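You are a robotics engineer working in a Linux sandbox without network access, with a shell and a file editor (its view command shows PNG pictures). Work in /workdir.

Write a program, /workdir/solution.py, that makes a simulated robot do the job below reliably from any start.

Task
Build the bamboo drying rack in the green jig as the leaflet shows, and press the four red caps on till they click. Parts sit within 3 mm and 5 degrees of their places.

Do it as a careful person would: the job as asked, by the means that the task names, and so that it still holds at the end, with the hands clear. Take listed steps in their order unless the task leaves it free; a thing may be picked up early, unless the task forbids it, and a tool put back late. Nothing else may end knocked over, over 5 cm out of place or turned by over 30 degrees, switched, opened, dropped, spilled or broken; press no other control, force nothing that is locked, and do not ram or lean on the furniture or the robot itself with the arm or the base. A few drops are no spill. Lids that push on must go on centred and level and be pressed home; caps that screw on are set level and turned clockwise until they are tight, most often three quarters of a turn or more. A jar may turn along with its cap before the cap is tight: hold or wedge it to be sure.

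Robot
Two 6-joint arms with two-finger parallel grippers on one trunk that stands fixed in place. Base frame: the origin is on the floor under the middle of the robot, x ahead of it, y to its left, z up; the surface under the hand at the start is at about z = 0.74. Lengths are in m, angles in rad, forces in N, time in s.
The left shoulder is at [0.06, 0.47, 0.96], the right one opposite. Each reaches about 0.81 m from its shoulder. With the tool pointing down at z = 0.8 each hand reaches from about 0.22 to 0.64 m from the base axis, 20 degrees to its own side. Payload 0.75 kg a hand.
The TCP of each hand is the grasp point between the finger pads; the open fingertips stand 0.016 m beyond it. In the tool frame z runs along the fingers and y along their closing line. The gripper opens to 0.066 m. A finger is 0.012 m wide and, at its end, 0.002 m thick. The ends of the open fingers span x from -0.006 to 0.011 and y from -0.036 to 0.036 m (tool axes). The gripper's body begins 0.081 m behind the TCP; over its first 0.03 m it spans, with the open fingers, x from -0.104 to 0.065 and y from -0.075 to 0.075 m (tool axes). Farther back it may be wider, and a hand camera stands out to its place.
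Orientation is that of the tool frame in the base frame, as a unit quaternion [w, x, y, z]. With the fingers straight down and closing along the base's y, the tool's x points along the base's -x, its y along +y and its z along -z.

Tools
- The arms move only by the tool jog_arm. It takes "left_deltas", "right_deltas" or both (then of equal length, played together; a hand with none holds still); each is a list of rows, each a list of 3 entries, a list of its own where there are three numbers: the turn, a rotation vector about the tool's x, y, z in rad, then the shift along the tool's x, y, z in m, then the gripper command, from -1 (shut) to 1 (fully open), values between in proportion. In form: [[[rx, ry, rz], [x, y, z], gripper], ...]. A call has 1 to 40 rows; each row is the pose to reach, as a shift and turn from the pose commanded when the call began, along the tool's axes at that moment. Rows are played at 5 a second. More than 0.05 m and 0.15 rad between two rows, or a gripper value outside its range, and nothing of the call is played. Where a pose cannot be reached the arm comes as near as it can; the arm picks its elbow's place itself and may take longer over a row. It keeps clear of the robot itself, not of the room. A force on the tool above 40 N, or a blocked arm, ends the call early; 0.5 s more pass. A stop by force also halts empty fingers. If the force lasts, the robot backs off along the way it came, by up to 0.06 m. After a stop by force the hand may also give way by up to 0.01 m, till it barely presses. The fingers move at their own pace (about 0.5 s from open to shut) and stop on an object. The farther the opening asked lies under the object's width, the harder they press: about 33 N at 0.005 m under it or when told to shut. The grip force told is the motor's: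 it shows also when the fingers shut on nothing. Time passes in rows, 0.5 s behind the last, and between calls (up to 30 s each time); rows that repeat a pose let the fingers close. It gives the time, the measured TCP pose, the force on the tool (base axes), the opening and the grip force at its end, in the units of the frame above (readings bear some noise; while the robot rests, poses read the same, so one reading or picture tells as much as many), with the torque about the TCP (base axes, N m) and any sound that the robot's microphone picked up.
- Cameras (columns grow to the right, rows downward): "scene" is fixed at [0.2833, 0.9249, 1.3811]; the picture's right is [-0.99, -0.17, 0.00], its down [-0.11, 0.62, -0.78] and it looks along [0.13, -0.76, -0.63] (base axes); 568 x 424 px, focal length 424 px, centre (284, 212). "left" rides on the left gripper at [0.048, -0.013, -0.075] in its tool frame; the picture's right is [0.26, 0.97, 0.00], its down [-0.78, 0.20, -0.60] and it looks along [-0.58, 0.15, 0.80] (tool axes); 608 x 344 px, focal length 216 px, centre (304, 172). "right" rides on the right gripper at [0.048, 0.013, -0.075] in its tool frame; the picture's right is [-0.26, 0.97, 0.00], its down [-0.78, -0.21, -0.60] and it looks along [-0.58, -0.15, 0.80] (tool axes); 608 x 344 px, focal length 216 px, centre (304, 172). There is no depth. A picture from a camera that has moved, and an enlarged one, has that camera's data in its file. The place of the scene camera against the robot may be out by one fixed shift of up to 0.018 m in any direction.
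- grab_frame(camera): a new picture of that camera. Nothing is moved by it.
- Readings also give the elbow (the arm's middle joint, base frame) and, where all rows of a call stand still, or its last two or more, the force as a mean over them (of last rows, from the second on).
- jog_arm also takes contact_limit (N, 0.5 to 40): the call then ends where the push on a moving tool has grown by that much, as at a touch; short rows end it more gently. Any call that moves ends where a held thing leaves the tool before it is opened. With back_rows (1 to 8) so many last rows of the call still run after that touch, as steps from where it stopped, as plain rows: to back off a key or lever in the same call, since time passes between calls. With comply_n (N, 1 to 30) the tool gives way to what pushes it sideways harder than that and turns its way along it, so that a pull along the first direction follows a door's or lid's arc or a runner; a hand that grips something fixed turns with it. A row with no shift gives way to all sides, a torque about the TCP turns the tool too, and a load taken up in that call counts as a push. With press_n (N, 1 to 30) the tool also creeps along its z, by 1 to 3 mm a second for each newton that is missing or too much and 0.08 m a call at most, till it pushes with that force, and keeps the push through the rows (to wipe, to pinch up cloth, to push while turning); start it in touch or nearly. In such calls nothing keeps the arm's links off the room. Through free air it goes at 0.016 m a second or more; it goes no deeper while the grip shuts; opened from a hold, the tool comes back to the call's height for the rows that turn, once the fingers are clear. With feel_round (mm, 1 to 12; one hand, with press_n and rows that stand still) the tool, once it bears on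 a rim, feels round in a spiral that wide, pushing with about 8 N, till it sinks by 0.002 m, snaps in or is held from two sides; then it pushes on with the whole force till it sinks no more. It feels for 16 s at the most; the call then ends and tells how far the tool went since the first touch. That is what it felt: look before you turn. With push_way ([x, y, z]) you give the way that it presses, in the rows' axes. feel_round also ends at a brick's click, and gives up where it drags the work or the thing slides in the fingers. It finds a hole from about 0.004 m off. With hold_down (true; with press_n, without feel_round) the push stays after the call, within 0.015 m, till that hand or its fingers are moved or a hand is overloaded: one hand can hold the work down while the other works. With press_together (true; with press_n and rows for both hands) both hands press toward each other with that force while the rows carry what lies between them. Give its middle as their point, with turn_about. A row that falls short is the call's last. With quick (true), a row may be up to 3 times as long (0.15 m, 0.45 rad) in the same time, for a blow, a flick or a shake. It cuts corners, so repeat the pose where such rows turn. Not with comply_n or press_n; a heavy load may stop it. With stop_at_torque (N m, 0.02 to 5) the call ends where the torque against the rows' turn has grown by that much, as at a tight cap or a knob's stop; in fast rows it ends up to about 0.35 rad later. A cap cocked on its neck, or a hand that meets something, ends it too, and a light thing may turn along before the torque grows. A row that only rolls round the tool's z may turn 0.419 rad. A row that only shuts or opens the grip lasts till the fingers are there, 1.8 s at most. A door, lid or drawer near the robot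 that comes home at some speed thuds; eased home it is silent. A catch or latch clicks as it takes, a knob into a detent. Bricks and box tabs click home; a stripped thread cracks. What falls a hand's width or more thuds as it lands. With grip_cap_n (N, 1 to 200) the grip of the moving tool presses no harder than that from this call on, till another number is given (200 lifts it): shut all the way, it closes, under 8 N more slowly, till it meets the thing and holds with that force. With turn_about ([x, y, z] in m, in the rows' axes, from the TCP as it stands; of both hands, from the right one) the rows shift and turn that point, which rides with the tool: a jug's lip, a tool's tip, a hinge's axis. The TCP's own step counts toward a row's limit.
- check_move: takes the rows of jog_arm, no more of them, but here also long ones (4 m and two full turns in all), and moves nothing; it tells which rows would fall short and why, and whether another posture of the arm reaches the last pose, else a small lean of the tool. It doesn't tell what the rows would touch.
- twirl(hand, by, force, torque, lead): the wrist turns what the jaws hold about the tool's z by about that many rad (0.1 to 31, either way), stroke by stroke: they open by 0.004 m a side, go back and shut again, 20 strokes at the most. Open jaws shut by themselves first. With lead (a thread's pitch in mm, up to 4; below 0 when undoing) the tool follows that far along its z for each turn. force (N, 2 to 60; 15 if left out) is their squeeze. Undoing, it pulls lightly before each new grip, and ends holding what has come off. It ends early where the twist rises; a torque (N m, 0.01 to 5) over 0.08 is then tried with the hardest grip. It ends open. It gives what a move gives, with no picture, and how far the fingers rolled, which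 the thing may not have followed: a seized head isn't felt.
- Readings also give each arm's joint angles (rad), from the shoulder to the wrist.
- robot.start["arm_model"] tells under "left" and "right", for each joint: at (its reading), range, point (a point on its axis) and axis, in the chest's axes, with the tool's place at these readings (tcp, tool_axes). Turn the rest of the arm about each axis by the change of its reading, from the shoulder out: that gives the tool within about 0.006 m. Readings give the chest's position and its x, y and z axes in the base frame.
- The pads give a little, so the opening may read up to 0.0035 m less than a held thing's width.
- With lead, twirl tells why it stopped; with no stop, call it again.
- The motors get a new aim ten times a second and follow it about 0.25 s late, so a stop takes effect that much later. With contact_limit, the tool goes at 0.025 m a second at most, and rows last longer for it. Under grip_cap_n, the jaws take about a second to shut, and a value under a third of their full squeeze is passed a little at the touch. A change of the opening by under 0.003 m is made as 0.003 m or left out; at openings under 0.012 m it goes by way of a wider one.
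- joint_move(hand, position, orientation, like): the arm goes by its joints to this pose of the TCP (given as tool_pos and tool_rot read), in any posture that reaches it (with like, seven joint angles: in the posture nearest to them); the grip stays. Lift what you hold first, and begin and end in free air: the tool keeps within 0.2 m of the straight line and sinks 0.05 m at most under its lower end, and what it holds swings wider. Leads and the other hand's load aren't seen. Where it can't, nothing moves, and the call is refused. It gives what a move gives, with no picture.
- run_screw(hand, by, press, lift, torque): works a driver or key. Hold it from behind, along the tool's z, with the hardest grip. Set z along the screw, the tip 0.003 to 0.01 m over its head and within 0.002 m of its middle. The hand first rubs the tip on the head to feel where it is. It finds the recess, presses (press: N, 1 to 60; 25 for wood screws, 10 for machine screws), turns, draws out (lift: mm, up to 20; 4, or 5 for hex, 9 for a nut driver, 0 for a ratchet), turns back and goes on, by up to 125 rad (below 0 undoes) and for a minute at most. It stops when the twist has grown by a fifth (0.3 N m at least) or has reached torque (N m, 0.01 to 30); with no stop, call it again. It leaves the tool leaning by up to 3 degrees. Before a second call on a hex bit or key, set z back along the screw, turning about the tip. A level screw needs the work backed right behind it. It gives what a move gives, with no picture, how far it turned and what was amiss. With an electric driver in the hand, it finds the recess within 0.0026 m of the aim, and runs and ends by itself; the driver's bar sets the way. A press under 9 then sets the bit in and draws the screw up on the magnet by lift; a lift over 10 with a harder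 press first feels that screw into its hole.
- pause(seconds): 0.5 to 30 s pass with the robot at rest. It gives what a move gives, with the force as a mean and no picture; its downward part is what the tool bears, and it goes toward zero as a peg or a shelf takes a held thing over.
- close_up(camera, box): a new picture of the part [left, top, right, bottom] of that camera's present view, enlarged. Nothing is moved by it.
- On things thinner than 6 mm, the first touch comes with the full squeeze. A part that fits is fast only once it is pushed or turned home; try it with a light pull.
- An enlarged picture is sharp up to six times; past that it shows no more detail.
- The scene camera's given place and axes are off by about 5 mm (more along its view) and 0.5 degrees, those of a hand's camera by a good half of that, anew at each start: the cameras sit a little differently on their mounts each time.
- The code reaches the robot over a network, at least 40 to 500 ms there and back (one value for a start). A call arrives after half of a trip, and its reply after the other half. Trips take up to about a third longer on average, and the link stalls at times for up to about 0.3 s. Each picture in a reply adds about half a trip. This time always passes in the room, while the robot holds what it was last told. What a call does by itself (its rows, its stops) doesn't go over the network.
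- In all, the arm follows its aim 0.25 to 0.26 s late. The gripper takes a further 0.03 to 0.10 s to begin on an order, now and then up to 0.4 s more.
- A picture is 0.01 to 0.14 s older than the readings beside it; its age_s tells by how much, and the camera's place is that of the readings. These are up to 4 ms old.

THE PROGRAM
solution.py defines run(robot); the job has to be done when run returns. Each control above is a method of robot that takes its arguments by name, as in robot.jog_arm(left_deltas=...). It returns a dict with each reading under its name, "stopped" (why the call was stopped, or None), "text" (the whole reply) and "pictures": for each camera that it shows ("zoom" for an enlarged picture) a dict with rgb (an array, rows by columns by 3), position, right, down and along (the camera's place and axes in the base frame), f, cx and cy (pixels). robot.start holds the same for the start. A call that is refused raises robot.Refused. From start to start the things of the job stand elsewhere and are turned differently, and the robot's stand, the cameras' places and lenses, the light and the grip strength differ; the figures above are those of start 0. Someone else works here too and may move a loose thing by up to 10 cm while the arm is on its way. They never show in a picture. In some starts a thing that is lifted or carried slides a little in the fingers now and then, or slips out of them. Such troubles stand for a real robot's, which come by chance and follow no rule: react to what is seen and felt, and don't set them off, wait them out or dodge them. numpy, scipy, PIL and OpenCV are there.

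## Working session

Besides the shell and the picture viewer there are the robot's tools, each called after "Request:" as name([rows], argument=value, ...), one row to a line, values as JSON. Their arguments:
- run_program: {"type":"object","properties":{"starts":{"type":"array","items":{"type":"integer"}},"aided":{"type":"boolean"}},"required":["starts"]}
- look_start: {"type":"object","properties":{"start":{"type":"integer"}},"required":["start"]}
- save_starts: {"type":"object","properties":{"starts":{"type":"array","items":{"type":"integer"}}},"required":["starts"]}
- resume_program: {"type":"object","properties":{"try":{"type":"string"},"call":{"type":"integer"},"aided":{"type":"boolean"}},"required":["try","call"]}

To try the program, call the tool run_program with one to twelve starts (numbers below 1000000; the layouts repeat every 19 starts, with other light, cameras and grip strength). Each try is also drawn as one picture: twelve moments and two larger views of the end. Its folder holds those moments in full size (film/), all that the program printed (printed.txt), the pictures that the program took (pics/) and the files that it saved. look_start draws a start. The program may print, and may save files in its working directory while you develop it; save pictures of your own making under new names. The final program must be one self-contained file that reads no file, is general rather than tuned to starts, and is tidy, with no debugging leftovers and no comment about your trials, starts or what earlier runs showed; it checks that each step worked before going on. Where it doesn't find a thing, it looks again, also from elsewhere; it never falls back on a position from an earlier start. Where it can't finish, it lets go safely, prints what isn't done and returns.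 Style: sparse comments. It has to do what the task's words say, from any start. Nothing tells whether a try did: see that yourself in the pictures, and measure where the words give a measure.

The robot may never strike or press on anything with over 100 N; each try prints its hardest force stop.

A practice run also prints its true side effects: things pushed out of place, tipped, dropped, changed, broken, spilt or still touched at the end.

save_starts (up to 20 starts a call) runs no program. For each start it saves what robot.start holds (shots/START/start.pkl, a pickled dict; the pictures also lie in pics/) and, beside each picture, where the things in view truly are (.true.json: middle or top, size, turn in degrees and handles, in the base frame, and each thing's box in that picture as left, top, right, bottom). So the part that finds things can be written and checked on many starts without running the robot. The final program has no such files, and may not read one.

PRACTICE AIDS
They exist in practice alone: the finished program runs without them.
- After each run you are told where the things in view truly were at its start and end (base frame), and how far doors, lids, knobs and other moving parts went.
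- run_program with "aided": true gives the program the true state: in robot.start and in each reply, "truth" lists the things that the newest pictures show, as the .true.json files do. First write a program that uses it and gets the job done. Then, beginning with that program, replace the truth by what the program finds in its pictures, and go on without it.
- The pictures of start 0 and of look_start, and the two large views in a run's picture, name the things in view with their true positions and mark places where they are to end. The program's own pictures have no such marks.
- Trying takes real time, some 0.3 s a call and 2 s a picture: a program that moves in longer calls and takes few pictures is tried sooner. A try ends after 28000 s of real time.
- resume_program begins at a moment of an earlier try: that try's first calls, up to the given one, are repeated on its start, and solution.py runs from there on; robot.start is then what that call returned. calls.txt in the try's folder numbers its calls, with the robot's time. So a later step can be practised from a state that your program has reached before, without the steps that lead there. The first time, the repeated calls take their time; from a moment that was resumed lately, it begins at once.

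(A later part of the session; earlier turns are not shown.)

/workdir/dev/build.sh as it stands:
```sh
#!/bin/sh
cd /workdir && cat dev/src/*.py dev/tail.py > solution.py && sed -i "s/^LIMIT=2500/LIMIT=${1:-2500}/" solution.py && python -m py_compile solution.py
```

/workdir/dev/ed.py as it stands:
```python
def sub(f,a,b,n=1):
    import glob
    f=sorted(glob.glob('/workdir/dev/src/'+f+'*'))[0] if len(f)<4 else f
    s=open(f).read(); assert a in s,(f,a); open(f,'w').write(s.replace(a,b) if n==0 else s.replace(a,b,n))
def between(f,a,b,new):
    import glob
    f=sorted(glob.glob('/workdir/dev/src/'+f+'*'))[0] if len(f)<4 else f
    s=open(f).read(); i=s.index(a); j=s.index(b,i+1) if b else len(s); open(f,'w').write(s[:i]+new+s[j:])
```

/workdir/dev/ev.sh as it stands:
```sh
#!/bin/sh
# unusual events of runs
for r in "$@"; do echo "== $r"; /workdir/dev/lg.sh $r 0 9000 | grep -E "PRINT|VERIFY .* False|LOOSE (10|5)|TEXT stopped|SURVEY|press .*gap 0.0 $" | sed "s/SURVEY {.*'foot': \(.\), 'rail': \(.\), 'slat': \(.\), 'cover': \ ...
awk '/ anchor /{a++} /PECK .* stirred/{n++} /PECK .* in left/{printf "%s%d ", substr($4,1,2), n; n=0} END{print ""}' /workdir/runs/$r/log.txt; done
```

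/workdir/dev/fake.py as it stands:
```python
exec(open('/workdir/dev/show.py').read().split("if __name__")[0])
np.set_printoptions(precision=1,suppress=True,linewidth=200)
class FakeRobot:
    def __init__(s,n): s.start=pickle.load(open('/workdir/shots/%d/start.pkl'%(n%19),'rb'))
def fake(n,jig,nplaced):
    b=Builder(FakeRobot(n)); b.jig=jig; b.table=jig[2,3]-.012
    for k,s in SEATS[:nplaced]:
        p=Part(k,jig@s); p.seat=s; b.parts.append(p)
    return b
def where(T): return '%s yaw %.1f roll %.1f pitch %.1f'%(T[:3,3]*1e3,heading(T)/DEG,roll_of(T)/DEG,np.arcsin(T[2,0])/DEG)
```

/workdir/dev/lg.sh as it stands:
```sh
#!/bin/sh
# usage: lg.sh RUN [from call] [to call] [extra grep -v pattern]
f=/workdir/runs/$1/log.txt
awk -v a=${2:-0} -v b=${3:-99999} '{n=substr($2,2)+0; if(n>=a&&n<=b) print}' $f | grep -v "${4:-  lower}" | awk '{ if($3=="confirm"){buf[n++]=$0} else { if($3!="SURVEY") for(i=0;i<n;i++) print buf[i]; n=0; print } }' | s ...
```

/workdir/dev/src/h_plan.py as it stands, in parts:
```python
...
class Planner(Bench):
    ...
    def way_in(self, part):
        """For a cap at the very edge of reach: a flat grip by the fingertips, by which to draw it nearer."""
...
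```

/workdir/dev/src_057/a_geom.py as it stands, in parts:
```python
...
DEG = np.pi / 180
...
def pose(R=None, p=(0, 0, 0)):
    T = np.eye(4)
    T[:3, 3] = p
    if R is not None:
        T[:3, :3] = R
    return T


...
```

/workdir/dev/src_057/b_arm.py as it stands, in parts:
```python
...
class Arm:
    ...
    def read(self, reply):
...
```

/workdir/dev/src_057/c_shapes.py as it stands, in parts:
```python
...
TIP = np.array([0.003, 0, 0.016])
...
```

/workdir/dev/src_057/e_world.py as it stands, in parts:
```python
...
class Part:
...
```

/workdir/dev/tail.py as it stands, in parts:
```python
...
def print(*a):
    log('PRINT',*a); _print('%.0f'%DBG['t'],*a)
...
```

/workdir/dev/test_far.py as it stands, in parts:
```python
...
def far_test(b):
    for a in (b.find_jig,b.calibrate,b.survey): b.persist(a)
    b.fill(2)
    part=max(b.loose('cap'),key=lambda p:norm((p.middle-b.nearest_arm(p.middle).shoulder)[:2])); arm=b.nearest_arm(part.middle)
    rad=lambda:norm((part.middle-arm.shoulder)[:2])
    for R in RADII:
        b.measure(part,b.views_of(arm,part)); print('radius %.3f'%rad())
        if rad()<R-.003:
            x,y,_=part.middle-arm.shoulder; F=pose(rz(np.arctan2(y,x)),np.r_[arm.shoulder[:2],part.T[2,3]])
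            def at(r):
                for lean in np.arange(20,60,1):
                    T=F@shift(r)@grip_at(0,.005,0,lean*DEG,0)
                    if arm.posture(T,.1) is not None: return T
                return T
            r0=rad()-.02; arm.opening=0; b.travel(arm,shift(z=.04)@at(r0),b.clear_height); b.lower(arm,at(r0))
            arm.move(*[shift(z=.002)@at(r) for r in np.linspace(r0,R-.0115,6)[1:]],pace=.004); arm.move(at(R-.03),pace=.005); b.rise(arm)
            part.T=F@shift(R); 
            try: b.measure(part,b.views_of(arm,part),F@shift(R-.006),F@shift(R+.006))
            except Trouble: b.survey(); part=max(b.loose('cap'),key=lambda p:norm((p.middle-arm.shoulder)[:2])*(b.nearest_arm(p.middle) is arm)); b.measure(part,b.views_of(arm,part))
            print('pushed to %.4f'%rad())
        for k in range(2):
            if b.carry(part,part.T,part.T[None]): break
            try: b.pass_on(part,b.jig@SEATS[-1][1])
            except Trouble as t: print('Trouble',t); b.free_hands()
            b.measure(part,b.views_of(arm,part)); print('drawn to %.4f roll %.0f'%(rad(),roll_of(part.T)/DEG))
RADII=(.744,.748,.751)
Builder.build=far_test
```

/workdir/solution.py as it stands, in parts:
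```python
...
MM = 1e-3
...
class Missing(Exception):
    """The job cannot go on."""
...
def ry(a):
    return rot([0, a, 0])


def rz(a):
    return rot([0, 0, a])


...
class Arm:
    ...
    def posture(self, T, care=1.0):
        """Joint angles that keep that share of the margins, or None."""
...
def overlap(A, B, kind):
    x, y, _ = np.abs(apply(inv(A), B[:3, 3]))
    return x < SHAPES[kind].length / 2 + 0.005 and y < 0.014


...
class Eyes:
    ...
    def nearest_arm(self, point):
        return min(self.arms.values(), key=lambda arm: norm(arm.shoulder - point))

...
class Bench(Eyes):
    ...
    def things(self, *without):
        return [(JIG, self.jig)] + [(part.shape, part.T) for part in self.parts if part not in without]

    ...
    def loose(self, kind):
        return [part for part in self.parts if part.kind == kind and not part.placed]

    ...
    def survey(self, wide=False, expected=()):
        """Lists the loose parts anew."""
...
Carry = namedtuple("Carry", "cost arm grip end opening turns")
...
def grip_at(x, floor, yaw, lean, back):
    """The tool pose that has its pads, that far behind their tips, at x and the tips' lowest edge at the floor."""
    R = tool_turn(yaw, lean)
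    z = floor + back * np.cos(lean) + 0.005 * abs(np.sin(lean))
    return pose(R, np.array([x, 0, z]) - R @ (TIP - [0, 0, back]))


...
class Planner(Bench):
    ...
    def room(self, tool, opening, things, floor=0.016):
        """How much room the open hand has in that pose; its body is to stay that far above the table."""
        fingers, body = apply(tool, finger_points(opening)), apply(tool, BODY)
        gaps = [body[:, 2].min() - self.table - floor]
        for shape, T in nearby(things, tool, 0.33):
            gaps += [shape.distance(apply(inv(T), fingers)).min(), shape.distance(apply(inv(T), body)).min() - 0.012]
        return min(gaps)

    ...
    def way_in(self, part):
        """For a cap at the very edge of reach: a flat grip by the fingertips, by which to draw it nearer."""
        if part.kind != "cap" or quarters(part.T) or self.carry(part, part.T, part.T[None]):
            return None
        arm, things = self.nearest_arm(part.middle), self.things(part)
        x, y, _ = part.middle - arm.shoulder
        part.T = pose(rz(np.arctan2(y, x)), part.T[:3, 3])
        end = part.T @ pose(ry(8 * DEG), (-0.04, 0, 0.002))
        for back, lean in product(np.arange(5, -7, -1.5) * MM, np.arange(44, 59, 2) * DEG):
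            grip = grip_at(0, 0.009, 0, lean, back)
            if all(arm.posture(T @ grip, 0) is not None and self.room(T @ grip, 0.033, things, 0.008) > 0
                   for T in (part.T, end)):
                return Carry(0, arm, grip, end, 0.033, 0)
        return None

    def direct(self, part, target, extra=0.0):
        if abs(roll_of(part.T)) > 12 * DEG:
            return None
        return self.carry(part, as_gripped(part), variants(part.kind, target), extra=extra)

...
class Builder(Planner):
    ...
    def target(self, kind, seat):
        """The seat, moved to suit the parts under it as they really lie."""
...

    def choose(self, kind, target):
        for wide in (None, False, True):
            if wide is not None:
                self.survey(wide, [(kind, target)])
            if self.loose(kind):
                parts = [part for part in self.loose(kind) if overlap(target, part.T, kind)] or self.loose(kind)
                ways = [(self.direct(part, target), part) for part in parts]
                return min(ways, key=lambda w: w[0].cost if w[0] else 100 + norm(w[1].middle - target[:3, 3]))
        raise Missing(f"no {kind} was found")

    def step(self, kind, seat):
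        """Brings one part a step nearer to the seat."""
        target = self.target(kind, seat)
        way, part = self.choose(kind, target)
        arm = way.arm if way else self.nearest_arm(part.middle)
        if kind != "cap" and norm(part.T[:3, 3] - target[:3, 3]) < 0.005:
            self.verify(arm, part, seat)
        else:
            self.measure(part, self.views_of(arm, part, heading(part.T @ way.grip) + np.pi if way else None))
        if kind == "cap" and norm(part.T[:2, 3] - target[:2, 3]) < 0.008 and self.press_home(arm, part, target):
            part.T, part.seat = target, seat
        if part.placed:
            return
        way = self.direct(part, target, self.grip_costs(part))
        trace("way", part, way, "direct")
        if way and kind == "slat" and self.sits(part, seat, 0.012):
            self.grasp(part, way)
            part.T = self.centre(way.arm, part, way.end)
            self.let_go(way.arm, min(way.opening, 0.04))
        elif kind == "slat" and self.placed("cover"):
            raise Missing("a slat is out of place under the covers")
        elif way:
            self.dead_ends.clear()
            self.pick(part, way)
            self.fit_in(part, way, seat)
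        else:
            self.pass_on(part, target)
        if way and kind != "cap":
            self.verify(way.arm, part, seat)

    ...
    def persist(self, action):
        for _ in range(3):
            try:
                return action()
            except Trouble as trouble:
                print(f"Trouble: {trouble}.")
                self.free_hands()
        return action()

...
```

Request:
run_program(starts=[2048,2018], aided=true)

```text
start 2048: the program ran to its end; ended at 553 s after 335 calls; force stops 0; side effects: none; picture: runs/061_start2048/film.png
truly, at the start (base frame, m): dowelled foot middle [0.603, 0.366, 0.767], turned 162.0 degrees; notched rail middle [0.441, 0.52, 0.748], turned 6.0 degrees; green cover strip middle [0.436, 0.641, 0.756], turned -3.0 degrees; dowelled foot middle [0.607, 0.035, 0.767], turned -5.0 degrees; notched rail middle [0.458, 0.588, 0.748], turned 1.0 degrees; green cover strip middle [0.44, 0.727, 0.75], turned 0.0 degrees; bamboo slat middle [0.398, 0.113, 0.756], turned -5.0 degrees; bamboo slat middle [0.415, 0.051, 0.756], turned 0.0 degrees; bamboo slat middle [0.413, 0.003, 0.756], turned 2.0 degrees; bamboo slat middle [0.408, -0.065, 0.756], turned 2.0 degrees; bamboo slat middle [0.379, -0.125, 0.756], turned -6.0 degrees; dowel cap middle [0.557, 0.132, 0.749], turned 35.0 degrees; dowel cap middle [0.513, -0.167, 0.749], turned 14.0 degrees; dowel cap middle [0.707, 0.145, 0.749], turned 84.0 degrees; dowel cap middle [0.546, 0.054, 0.749], turned -53.0 degrees; red cracker pack middle [0.36, -0.225, 0.75], turned -2.0 degrees
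truly, at the end (base frame, m): dowelled foot middle [0.411, 0.192, 0.779], turned 90.0 degrees; notched rail middle [0.441, 0.52, 0.748], turned 6.0 degrees; green cover strip middle [0.436, 0.641, 0.756], turned -3.0 degrees; dowelled foot middle [0.411, 0.437, 0.779], turned -90.0 degrees; notched rail middle [0.458, 0.588, 0.748], turned 1.0 degrees; green cover strip middle [0.44, 0.727, 0.75], turned 0.0 degrees; bamboo slat middle [0.398, 0.113, 0.756], turned -5.0 degrees; bamboo slat middle [0.415, 0.051, 0.756], turned 0.0 degrees; bamboo slat middle [0.413, 0.003, 0.756], turned 2.0 degrees; bamboo slat middle [0.408, -0.065, 0.756], turned 2.0 degrees; bamboo slat middle [0.379, -0.125, 0.756], turned -6.0 degrees; dowel cap middle [0.557, 0.132, 0.749], turned 35.0 degrees; dowel cap middle [0.513, -0.167, 0.749], turned 14.0 degrees; dowel cap middle [0.687, 0.177, 0.749], turned 113.0 degrees; dowel cap middle [0.546, 0.054, 0.749], turned -53.0 degrees; noodle cracker box right front ear middle [0.324, -0.466, 0.741], turned to -0.0 degrees (shut 90.0, open 0.0)
truly, parts that move: noodle cracker box right front ear turns from 90 (shut) to 0 (open) degrees: -0 at the start, -0 to -0 on the way, -0 at the end
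361 radius 0.736
386 pushed to 0.7462
413 drawn to 0.7114 roll 0
417 radius 0.711
445 pushed to 0.7368
478 drawn to 0.7042 roll 0
486 radius 0.704
518 pushed to 0.7400
548 drawn to 0.7049 roll 0
553 Not in place: rail, rail, slat, slat, slat, slat, slat, cover, cover, cap, cap, cap, cap.
cpu 54

start 2018: the program ran to its end; ended at 496 s after 295 calls; force stops 0; side effects: none; picture: runs/061_start2018/film.png
truly, at the start (base frame, m): dowelled foot middle [0.622, 0.372, 0.767], turned -3.0 degrees; notched rail middle [0.477, 0.518, 0.748], turned 7.0 degrees; green cover strip middle [0.469, 0.644, 0.756], turned 0.0 degrees; dowelled foot middle [0.602, 0.133, 0.767], turned 6.0 degrees; notched rail middle [0.447, 0.585, 0.748], turned -1.0 degrees; green cover strip middle [0.435, 0.693, 0.756], turned 0.0 degrees; bamboo slat middle [0.397, 0.1, 0.756], turned -1.0 degrees; bamboo slat middle [0.38, 0.057, 0.756], turned 0.0 degrees; bamboo slat middle [0.421, 0.005, 0.756], turned -5.0 degrees; bamboo slat middle [0.387, -0.063, 0.756], turned -2.0 degrees; bamboo slat middle [0.397, -0.124, 0.756], turned 2.0 degrees; dowel cap middle [0.533, 0.082, 0.749], turned -139.0 degrees; dowel cap middle [0.583, -0.139, 0.749], turned -25.0 degrees; dowel cap middle [0.561, 0.295, 0.749], turned -66.0 degrees; dowel cap middle [0.602, -0.017, 0.749], turned 176.0 degrees; red cracker pack middle [0.36, -0.225, 0.75], turned -2.0 degrees
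truly, at the end (base frame, m): dowelled foot middle [0.41, 0.192, 0.779], turned 90.0 degrees; notched rail middle [0.477, 0.518, 0.748], turned 7.0 degrees; green cover strip middle [0.469, 0.644, 0.756], turned 0.0 degrees; dowelled foot middle [0.41, 0.437, 0.779], turned -90.0 degrees; notched rail middle [0.447, 0.585, 0.748], turned -1.0 degrees; green cover strip middle [0.435, 0.693, 0.756], turned 0.0 degrees; bamboo slat middle [0.397, 0.1, 0.756], turned -1.0 degrees; bamboo slat middle [0.38, 0.057, 0.756], turned 0.0 degrees; bamboo slat middle [0.421, 0.005, 0.756], turned -5.0 degrees; bamboo slat middle [0.397, -0.124, 0.756], turned 2.0 degrees; dowel cap middle [0.533, 0.082, 0.749], turned -139.0 degrees; dowel cap middle [0.583, -0.139, 0.749], turned -25.0 degrees; dowel cap middle [0.561, 0.295, 0.749], turned -66.0 degrees; dowel cap middle [0.648, 0.004, 0.749], turned 154.0 degrees; noodle cracker box right front ear middle [0.324, -0.466, 0.741], turned to -0.0 degrees (shut 90.0, open 0.0); noodle cracker box right side middle [0.324, -0.578, 0.741], turned to 0.0 degrees (shut 90.0, open 0.0)
truly, parts that move: noodle cracker box right front ear turns from 90 (shut) to 0 (open) degrees: -0 at the start, -0 to -0 on the way, -0 at the end; noodle cracker box right side turns from 90 (shut) to 0 (open) degrees: 0 at the start, 0 to 0 on the way, 0 at the end
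287 radius 0.704
310 pushed to 0.7328
335 drawn to 0.6980 roll -0
340 radius 0.698
366 pushed to 0.7527
381 Trouble a cap is out of reach
397 drawn to 0.7526 roll -0
418 Trouble a cap is out of reach
427 drawn to 0.7526 roll -0
431 radius 0.753
452 Trouble a cap is out of reach
461 drawn to 0.7528 roll -0
482 Trouble a cap is out of reach
491 drawn to 0.7528 roll -0
496 Not in place: rail, rail, slat, slat, slat, slat, slat, cover, cover, cap, cap, cap, cap.
cpu 73
```

```bash
cd /workdir && grep -h "WAY aside" runs/061_*/log.txt | cut -c1-140; cat > dev/t_far3.py <<'E'
exec(open('/workdir/dev/fake.py').read())
b=fake(4,pose(None,(.4109,.3116,.7507)),11); arm=b.arms['left']; arm.cal[:6]=np.array([-1.1,0,.1,3.7,-.5,1.8])*DEG
for a in (.635,.67):
  for r in np.arange(.73,.757,.003):
    part=Part('cap',pose(None,arm.shoulder*[1,1,0]+[r*np.cos(a),-r*np.sin(a),.7375])); w=b.way_in(part)
    print('%.3f'%r,w and '%.0f %.1f'%(np.arccos(-w.grip[2,2])/DEG,1e3*(w.grip@[*TIP,1])[0]),end=' | ')
  print()
E
python dev/t_far3.py
```

```text
 310.5 #189 WAY aside cap [632.5 -12.5 739.2] yaw 38.6 roll 0.0 pitch 0.0 right cost 0.0 lean 48 at [-6.2  0.  25.7] open 0.033 -> [601.3 -3
 385.9 #226 WAY aside cap [721.7 124.9 737.8] yaw -27.5 roll 0.0 pitch 0.0 left cost 0.0 lean 58 at [-10.3   0.   24.3] open 0.033 -> [686.3
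 444.6 #266 WAY aside cap [716.8 135.7 737.1] yaw -27.0 roll 0.0 pitch 0.0 left cost 0.0 lean 50 at [-6.5  0.  25.4] open 0.033 -> [681.1 15
 518.1 #312 WAY aside cap [723.7 142.4 735.6] yaw -26.2 roll 0.0 pitch 0.0 left cost 0.0 lean 54 at [-7.1  0.  24.9] open 0.033 -> [687.9 16
0.730 46 3.6 | 0.733 48 3.7 | 0.736 50 3.8 | 0.739 52 3.9 | 0.742 54 4.0 | 0.745 58 4.2 | 0.748 58 0.4 | 0.751 58 -2.1 | 0.754 58 -4.7 | 0.757 None | 
0.730 46 3.6 | 0.733 48 3.7 | 0.736 50 3.8 | 0.739 52 3.9 | 0.742 54 4.0 | 0.745 58 4.2 | 0.748 58 0.4 | 0.751 58 -2.1 | 0.754 58 -4.7 | 0.757 None | 
```

```bash
cd /workdir && python - <<'E'
exec(open('dev/ed.py').read())
between('h_','        arm, things = self.nearest_arm(part.middle), self.things(part)\n        x, y','    def direct(','''        for back, lean, arm in product(np.arange(5, -7, -1.5) * MM, np.arange(44, 59, 2) * DEG, self.arms.values()):
            x, y, _ = part.middle - arm.shoulder
            start, grip = pose(rz(np.arctan2(y, x)), part.T[:3, 3]), grip_at(0, 0.009, 0, lean, back)
            end = start @ pose(ry(8 * DEG), (-0.04, 0, 0.002))
            if all(arm.posture(T @ grip, 0) is not None and self.room(T @ grip, 0.033, self.things(part), 0.008) > 0
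                   for T in (start, end)):
                part.T = start
                return Carry(0, arm, grip, end, 0.033, 0)
        return None

''')
between('i_','    def choose(self','    def step(','''    def choose(self, kind, target):
        """The part to take next, and the way if it can go straight to the target."""
        def rank(way, part):
            tried = sum(norm((T - part.T)[:2, 3]) < 0.015 for T in self.dead_ends)
            return way.cost if way else 100 + tried + norm(part.middle - target[:3, 3])

        for wide in (None, False, True):
            if wide is not None:
                self.survey(wide, [(kind, target)])
            if self.loose(kind):
                parts = [part for part in self.loose(kind) if overlap(target, part.T, kind)] or self.loose(kind)
                return min(((self.direct(part, target), part) for part in parts), key=lambda pair: rank(*pair))
        raise Missing(f"no {kind} was found")

''')
s=open('dev/test_far.py').read()
s=s.replace("        if rad()<R-.003:\n","        for _ in range(3):\n            if rad()>R-.0015: break\n").replace("RADII=(.744,.748,.751)","RADII=(.749,.7515,.7515)").replace("R-.0115","R-.013")
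open('dev/test_far.py','w').write(s)
E
cat dev/src/*.py dev/tail.py dev/test_far.py > solution.py && python -m py_compile solution.py
```

```text
(no output)
```

Request:
run_program(starts=[2048,2067], aided=true)

```text
start 2048: the program ran to its end; ended at 547 s after 336 calls; force stops 0; side effects: none; picture: runs/062_start2048/film.png
truly, at the start (base frame, m): dowelled foot middle [0.603, 0.366, 0.767], turned 162.0 degrees; notched rail middle [0.441, 0.52, 0.748], turned 6.0 degrees; green cover strip middle [0.436, 0.641, 0.756], turned -3.0 degrees; dowelled foot middle [0.607, 0.035, 0.767], turned -5.0 degrees; notched rail middle [0.458, 0.588, 0.748], turned 1.0 degrees; green cover strip middle [0.44, 0.727, 0.75], turned 0.0 degrees; bamboo slat middle [0.398, 0.113, 0.756], turned -5.0 degrees; bamboo slat middle [0.415, 0.051, 0.756], turned 0.0 degrees; bamboo slat middle [0.413, 0.003, 0.756], turned 2.0 degrees; bamboo slat middle [0.408, -0.065, 0.756], turned 2.0 degrees; bamboo slat middle [0.379, -0.125, 0.756], turned -6.0 degrees; dowel cap middle [0.557, 0.132, 0.749], turned 35.0 degrees; dowel cap middle [0.513, -0.167, 0.749], turned 14.0 degrees; dowel cap middle [0.707, 0.145, 0.749], turned 84.0 degrees; dowel cap middle [0.546, 0.054, 0.749], turned -53.0 degrees; red cracker pack middle [0.36, -0.225, 0.75], turned -2.0 degrees
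truly, at the end (base frame, m): dowelled foot middle [0.41, 0.194, 0.779], turned 90.0 degrees; notched rail middle [0.441, 0.52, 0.748], turned 6.0 degrees; green cover strip middle [0.436, 0.641, 0.756], turned -3.0 degrees; dowelled foot middle [0.411, 0.437, 0.779], turned -90.0 degrees; notched rail middle [0.458, 0.588, 0.748], turned 1.0 degrees; green cover strip middle [0.44, 0.727, 0.75], turned 0.0 degrees; bamboo slat middle [0.398, 0.113, 0.756], turned -5.0 degrees; bamboo slat middle [0.415, 0.051, 0.756], turned 0.0 degrees; bamboo slat middle [0.413, 0.003, 0.756], turned 2.0 degrees; bamboo slat middle [0.408, -0.065, 0.756], turned 2.0 degrees; bamboo slat middle [0.379, -0.125, 0.756], turned -6.0 degrees; dowel cap middle [0.557, 0.132, 0.749], turned 35.0 degrees; dowel cap middle [0.513, -0.167, 0.749], turned 14.0 degrees; dowel cap middle [0.69, 0.15, 0.749], turned 97.0 degrees; dowel cap middle [0.546, 0.054, 0.749], turned -53.0 degrees; noodle cracker box right front ear middle [0.324, -0.466, 0.741], turned to -0.0 degrees (shut 90.0, open 0.0)
truly, parts that move: noodle cracker box right front ear turns from 90 (shut) to 0 (open) degrees: -0 at the start, -0 to -0 on the way, -0 at the end
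363 radius 0.736
388 pushed to 0.7495
414 drawn to 0.7146 roll 0
420 radius 0.715
449 pushed to 0.7521
477 drawn to 0.7184 roll 0
483 radius 0.719
513 pushed to 0.7522
542 drawn to 0.7187 roll 0
546 Not in place: rail, rail, slat, slat, slat, slat, slat, cover, cover, cap, cap, cap, cap.
cpu 52

start 2067: the program ran to its end; ended at 541 s after 321 calls; force stops 0; side effects: none; picture: runs/062_start2067/film.png
truly, at the start (base frame, m): dowelled foot middle [0.602, 0.366, 0.767], turned 162.0 degrees; notched rail middle [0.441, 0.52, 0.748], turned 6.0 degrees; green cover strip middle [0.436, 0.642, 0.756], turned -3.0 degrees; dowelled foot middle [0.607, 0.035, 0.767], turned -5.0 degrees; notched rail middle [0.458, 0.588, 0.748], turned 1.0 degrees; green cover strip middle [0.44, 0.727, 0.75], turned 0.0 degrees; bamboo slat middle [0.398, 0.113, 0.756], turned -5.0 degrees; bamboo slat middle [0.415, 0.051, 0.756], turned 0.0 degrees; bamboo slat middle [0.413, 0.003, 0.756], turned 2.0 degrees; bamboo slat middle [0.408, -0.064, 0.756], turned 2.0 degrees; bamboo slat middle [0.379, -0.125, 0.756], turned -6.0 degrees; dowel cap middle [0.557, 0.132, 0.749], turned 35.0 degrees; dowel cap middle [0.513, -0.167, 0.749], turned 14.0 degrees; dowel cap middle [0.707, 0.145, 0.749], turned 84.0 degrees; dowel cap middle [0.546, 0.054, 0.749], turned -53.0 degrees; red cracker pack middle [0.36, -0.225, 0.75], turned -2.0 degrees
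truly, at the end (base frame, m): dowelled foot middle [0.41, 0.192, 0.779], turned 90.0 degrees; notched rail middle [0.441, 0.52, 0.748], turned 6.0 degrees; green cover strip middle [0.436, 0.642, 0.756], turned -3.0 degrees; dowelled foot middle [0.411, 0.438, 0.779], turned -90.0 degrees; notched rail middle [0.458, 0.588, 0.748], turned 1.0 degrees; green cover strip middle [0.44, 0.727, 0.75], turned 0.0 degrees; bamboo slat middle [0.398, 0.113, 0.756], turned -5.0 degrees; bamboo slat middle [0.415, 0.051, 0.756], turned 0.0 degrees; bamboo slat middle [0.413, 0.003, 0.756], turned 2.0 degrees; bamboo slat middle [0.408, -0.064, 0.756], turned 2.0 degrees; bamboo slat middle [0.379, -0.125, 0.756], turned -6.0 degrees; dowel cap middle [0.557, 0.132, 0.749], turned 35.0 degrees; dowel cap middle [0.513, -0.167, 0.749], turned 14.0 degrees; dowel cap middle [0.722, 0.136, 0.749], turned 95.0 degrees; dowel cap middle [0.546, 0.054, 0.749], turned -53.0 degrees; noodle cracker box right front ear middle [0.325, -0.466, 0.741], turned to -0.0 degrees (shut 90.0, open 0.0)
truly, parts that move: noodle cracker box right front ear turns from 90 (shut) to 0 (open) degrees: -0 at the start, -0 to -0 on the way, -0 at the end
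353 radius 0.737
381 pushed to 0.7495
409 drawn to 0.7143 roll 0
414 radius 0.715
443 pushed to 0.7542
456 Trouble a cap is out of reach
465 drawn to 0.7542 roll 0
478 Trouble a cap is out of reach
487 drawn to 0.7541 roll -0
492 radius 0.754
506 Trouble a cap is out of reach
515 drawn to 0.7541 roll -0
528 Trouble a cap is out of reach
537 drawn to 0.7541 roll -0
541 Not in place: rail, rail, slat, slat, slat, slat, slat, cover, cover, cap, cap, cap, cap.
cpu 68
```

```bash
cd /workdir && python - <<'E'
exec(open('dev/ed.py').read())
sub('h_','np.arange(5, -7, -1.5)','np.arange(5, -9, -1.5)')
E
dev/build.sh; ls runs/058_start2008/film; dev/ev.sh 058_start104 058_start2008 058_start2009 058_start2011 058_start2012 058_start2013 058_start2014 058_start2015 058_start2016 058_start2017
```

```text
00_0s.png
01_45s.png
02_108s.png
03_162s.png
04_265s.png
05_367s.png
06_566s.png
07_778s.png
08_963s.png
09_1129s.png
10_1388s.png
11_1611s.png
== 058_start104
#79 SURVEY 22524 | #142 LOOSE 5 fit 155 [0.3 0.1 0.8] share 0.86 n 153 | #651 VERIFY slat False [4.1 -0.6 -0.1] yaw 179.9 | #656 VERIFY slat False [4.1 -1.1 0.4] yaw 179.8 | #1057 PRINT The rack is built. | 
ra3 ra2 sl1 sl2 sl1 sl1 sl1 co1 co3 ca2 ca2 ca1 ca2 
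== 058_start2008
#74 SURVEY 22524 | #378 LOOSE 5 fit 373 [1.4 1.3 -0.3] share 0.94 n 92 | #654 VERIFY slat False [-2.2 -0.5 0.1] yaw 179.8 | #659 VERIFY slat False [-2.2 -0.3 0.2] yaw 179.9 | #1101 VERIFY slat False [-1.2 0.2 0.1] yaw -0.1 | #1101 VERIFY slat False [-1.2 0. 0.1] yaw -0.1 | #1117 VERIFY slat False [-1.2 -0.1 -0. ] yaw -0.2 | #1130 PRINT The rack is built. | 
ra1 ra1 sl4 sl1 sl1 sl1 sl1 co2 co2 ca2 ca2 ca2 ca2 
== 058_start2009
#81 SURVEY 22524 | #786 VERIFY slat False [1.8 0.2 0.1] yaw -0.6 | #798 VERIFY slat False [1.7 0.3 0.3] yaw -0.5 | #1216 VERIFY slat False [1.3 -0.3 0.1] yaw -0.3 | #1229 PRINT The rack is built. | 
ra3 ra2 sl5 sl1 sl1 sl1 sl2 co1 co3 ca2 ca3 ca2 ca1 
== 058_start2011
#82 SURVEY 22524 | #992 PRINT The rack is built. | 
ra2 ra3 sl2 sl1 sl1 sl2 sl6 co2 co1 ca2 ca3 ca1 ca1 
== 058_start2012
#79 SURVEY 22524 | #264 PRINT Trouble: a rail has been moved. | #299 SURVEY 01524 | #406 VERIFY slat False [-1.3 0.3 0.3] yaw -0.8 | #410 VERIFY slat False [-1.3 0.1 0.2] yaw -0.8 | #1085 PRINT The rack is built. | 
ra2 ra5 sl4 sl2 sl2 sl2 sl1 co3 co2 ca3 ca3 ca2 ca1 
== 058_start2013
#83 SURVEY 22524 | #1263 PRINT The rack is built. | 
ra6 ra3 sl1 sl1 sl1 sl1 sl1 co1 co7 ca2 ca2 ca1 ca1 
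== 058_start2014
#79 SURVEY 22524 | #168 VERIFY foot False [-2.6 -0.5 2.8] yaw 179.9 | #172 VERIFY foot False [-2.6 -0.7 2.4] yaw 179.9 | #368 VERIFY slat False [2.7 -0. -0.1] yaw -0.6 | #372 VERIFY slat False [2.8 0.1 -0.1] yaw -0.5 | #675 VERIFY slat False [-1.2 1.8 0.3] yaw 0.1 | #1049 VERIFY slat False [-2. -0.6 0.4] yaw -0.1 | #1061 VERIFY slat False [-2.1 -0.5 0.4] yaw -0.1 | #1073 VERIFY slat False [-2. -0.6 0.4] yaw -0.2 | #1086 PRINT The rack is built. | 
ra1 ra1 sl4 sl1 sl2 sl1 sl2 co3 co2 ca3 ca3 ca4 ca1 
== 058_start2015
#83 SURVEY 22524 | #146 LOOSE 5 fit 207 [-0.2 -2.5 -0.2] share 0.78 n 151 | #213 PRINT Trouble: a rail has been moved. | #252 SURVEY 02524 | #321 TEXT stopped in row 6 (left hand): the held thing left the tool;  | #321 PRINT Trouble: the left arm stopped. | #361 SURVEY 01524 | #701 PRINT Trouble: a slat has been moved. | #741 SURVEY 00224 | #759 PRINT Trouble: a slat has been moved. | #799 SURVEY 00224 | #821 TEXT stopped in row 6 (right hand): the held thing left the tool;  | #821 PRINT Trouble: the right arm stopped. | #862 SURVEY 00224 | #882 TEXT stopped in row 5 (right hand): the held thing left the tool;  | #882 PRINT Trouble: the right arm stopped. | #923 SURVEY 00224 | #978 VERIFY slat False [-2. 0.6 0.2] yaw 179.5 | #983 VERIFY slat False [-2.2 0.5 0.1] yaw 179.5 | #1080 TEXT stopped in row 6 (left hand): the held thing left the tool;  | #1080 PRINT Trouble: the left arm stopped. | #1120 SURVEY 00024 | #1509 PRINT The rack is built. | 
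ra1 ra2 sl3 sl1 sl1 sl1 sl2 co1 co1 ca2 ca2 ca1 ca1 
== 058_start2016
#77 SURVEY 22524 | #134 PRINT Trouble: a foot has been moved. | #168 SURVEY 12524 | #943 PRINT Trouble: a cap has been moved. | #977 SURVEY 00002 | #1087 PRINT The rack is built. | 
ra2 ra2 sl1 sl1 sl1 sl2 sl7 co1 co2 ca2 ca2 ca1 ca1 
== 058_start2017
#77 SURVEY 22524 | #122 VERIFY foot False [0.3 2.9 5.5] yaw 3.1 | #208 PRINT Trouble: a foot has been moved. | #241 SURVEY 12524 | #709 VERIFY slat False [0.9 5. 4.4] yaw 179.8 | #1273 PRINT The rack is built. | 
ra6 ra2 sl6 sl2 sl2 sl1 sl2 sl5 co3 co1 ca2 ca2 ca1 ca2 
```

View /workdir/runs/058_start2009/film.png

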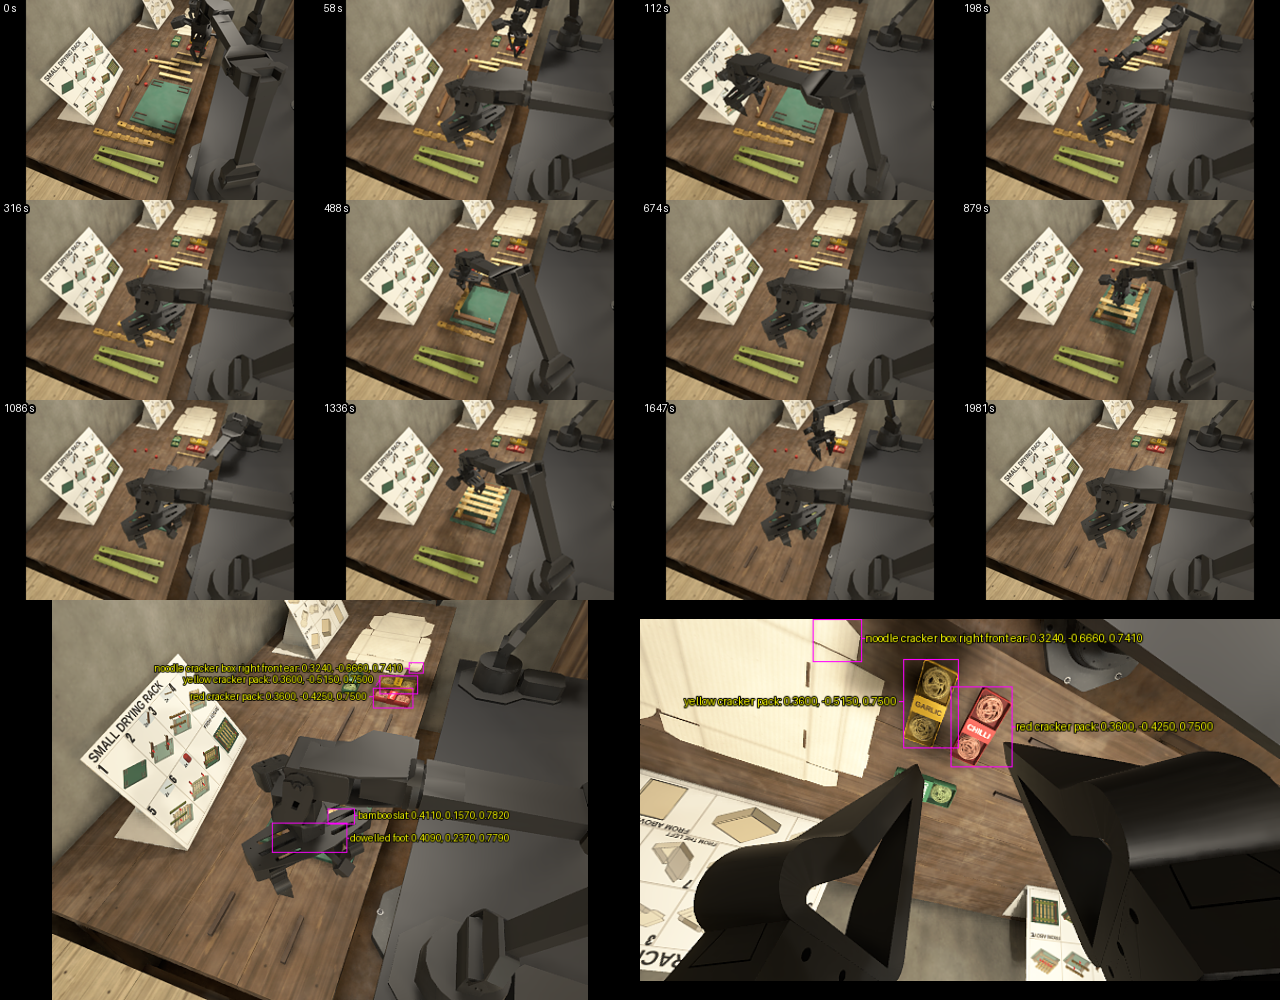

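```bash
cd /workdir; ls runs | tail -20; wc -l dev/src/* solution.py
```

```text
058_start2008
058_start2009
058_start2010
058_start2011
058_start2012
058_start2013
058_start2014
058_start2015
058_start2016
058_start2017
058_start2018
059_start2010
059_start2029
060_start2010
060_start2018
060_start2048
061_start2018
061_start2048
062_start2048
062_start2067
   105 dev/src/a_geom.py
   240 dev/src/b_arm.py
   168 dev/src/c_shapes.py
    44 dev/src/d_colour.py
   304 dev/src/e_vision.py
   231 dev/src/e_world.py
   183 dev/src/f_calib.py
   178 dev/src/g_bench.py
   283 dev/src/h_plan.py
   601 dev/src/i_build.py
  2433 solution.py
  4770 total
```

```bash
cd /workdir; cat dev/ev.sh; cat dev/final.py; python dev/final.py /tmp/final.py; awk 'length>120' /tmp/final.py | head; wc -l /tmp/final.py
```

```text
#!/bin/sh
# unusual events of runs
for r in "$@"; do echo "== $r"; /workdir/dev/lg.sh $r 0 9000 | grep -E "PRINT|VERIFY .* False|LOOSE (10|5)|TEXT stopped|SURVEY|press .*gap 0.0 $" | sed "s/SURVEY {.*'foot': \(.\), 'rail': \(.\), 'slat': \(.\), 'cover': \(.\), 'cap': \(.\)}/SURVEY \1\2\3\4\5/; s/the commanded.*//; s/ roll.*pitch.*//; s/ mm .* deg//" | cut -c1-100 | awk '{printf "%s | ", $0} END{print ""}'
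awk '/ anchor /{a++} /PECK .* stirred/{n++} /PECK .* in left/{printf "%s%d ", substr($4,1,2), n; n=0} END{print ""}' /workdir/runs/$r/log.txt; done
"""Writes the final solution.py: the sources without trace calls."""
import glob,re,ast,sys
s=''.join(open(f).read() for f in sorted(glob.glob('/workdir/dev/src/*.py')))
s=''.join(l for l in s.splitlines(True) if not re.match(r'\s*trace\(',l))
s=re.sub(r'\n{4,}','\n\n\n',s)
s=re.sub(r'(\S)\n\n(# -----)',r'\1\n\n\n\2',s)
assert not re.search(r'(?<!np.)trace',s)
tree=ast.parse(s)
# unused names
for fn in ast.walk(tree):
    if isinstance(fn,ast.FunctionDef):
        st={n.id for n in ast.walk(fn) if isinstance(n,ast.Name) and isinstance(n.ctx,ast.Store)}|{a.arg for a in fn.args.args}
        ld={n.id for n in ast.walk(fn) if isinstance(n,ast.Name) and isinstance(n.ctx,ast.Load)}
        u=st-ld-{'_','self'}
        if u: print('unused in',fn.name,u)
words=re.findall(r'\w+',s)
from collections import Counter
c=Counter(words)
print('once:',[n.name for n in ast.walk(tree) if isinstance(n,(ast.FunctionDef,ast.ClassDef)) and c[n.name]<2],
      [t.id for n in tree.body if isinstance(n,ast.Assign) for t in ast.walk(n) if isinstance(t,ast.Name) and c[t.id]<2],
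      [n.attr for n in ast.walk(tree) if isinstance(n,ast.Attribute) and isinstance(n.ctx,ast.Store) and c[n.attr]<2])
open(sys.argv[1] if len(sys.argv)>1 else '/workdir/solution.py','w').write(s)
print(s.count('\n'),'lines')
once: ['run'] [] []
2300 lines
2300 /tmp/final.py
```

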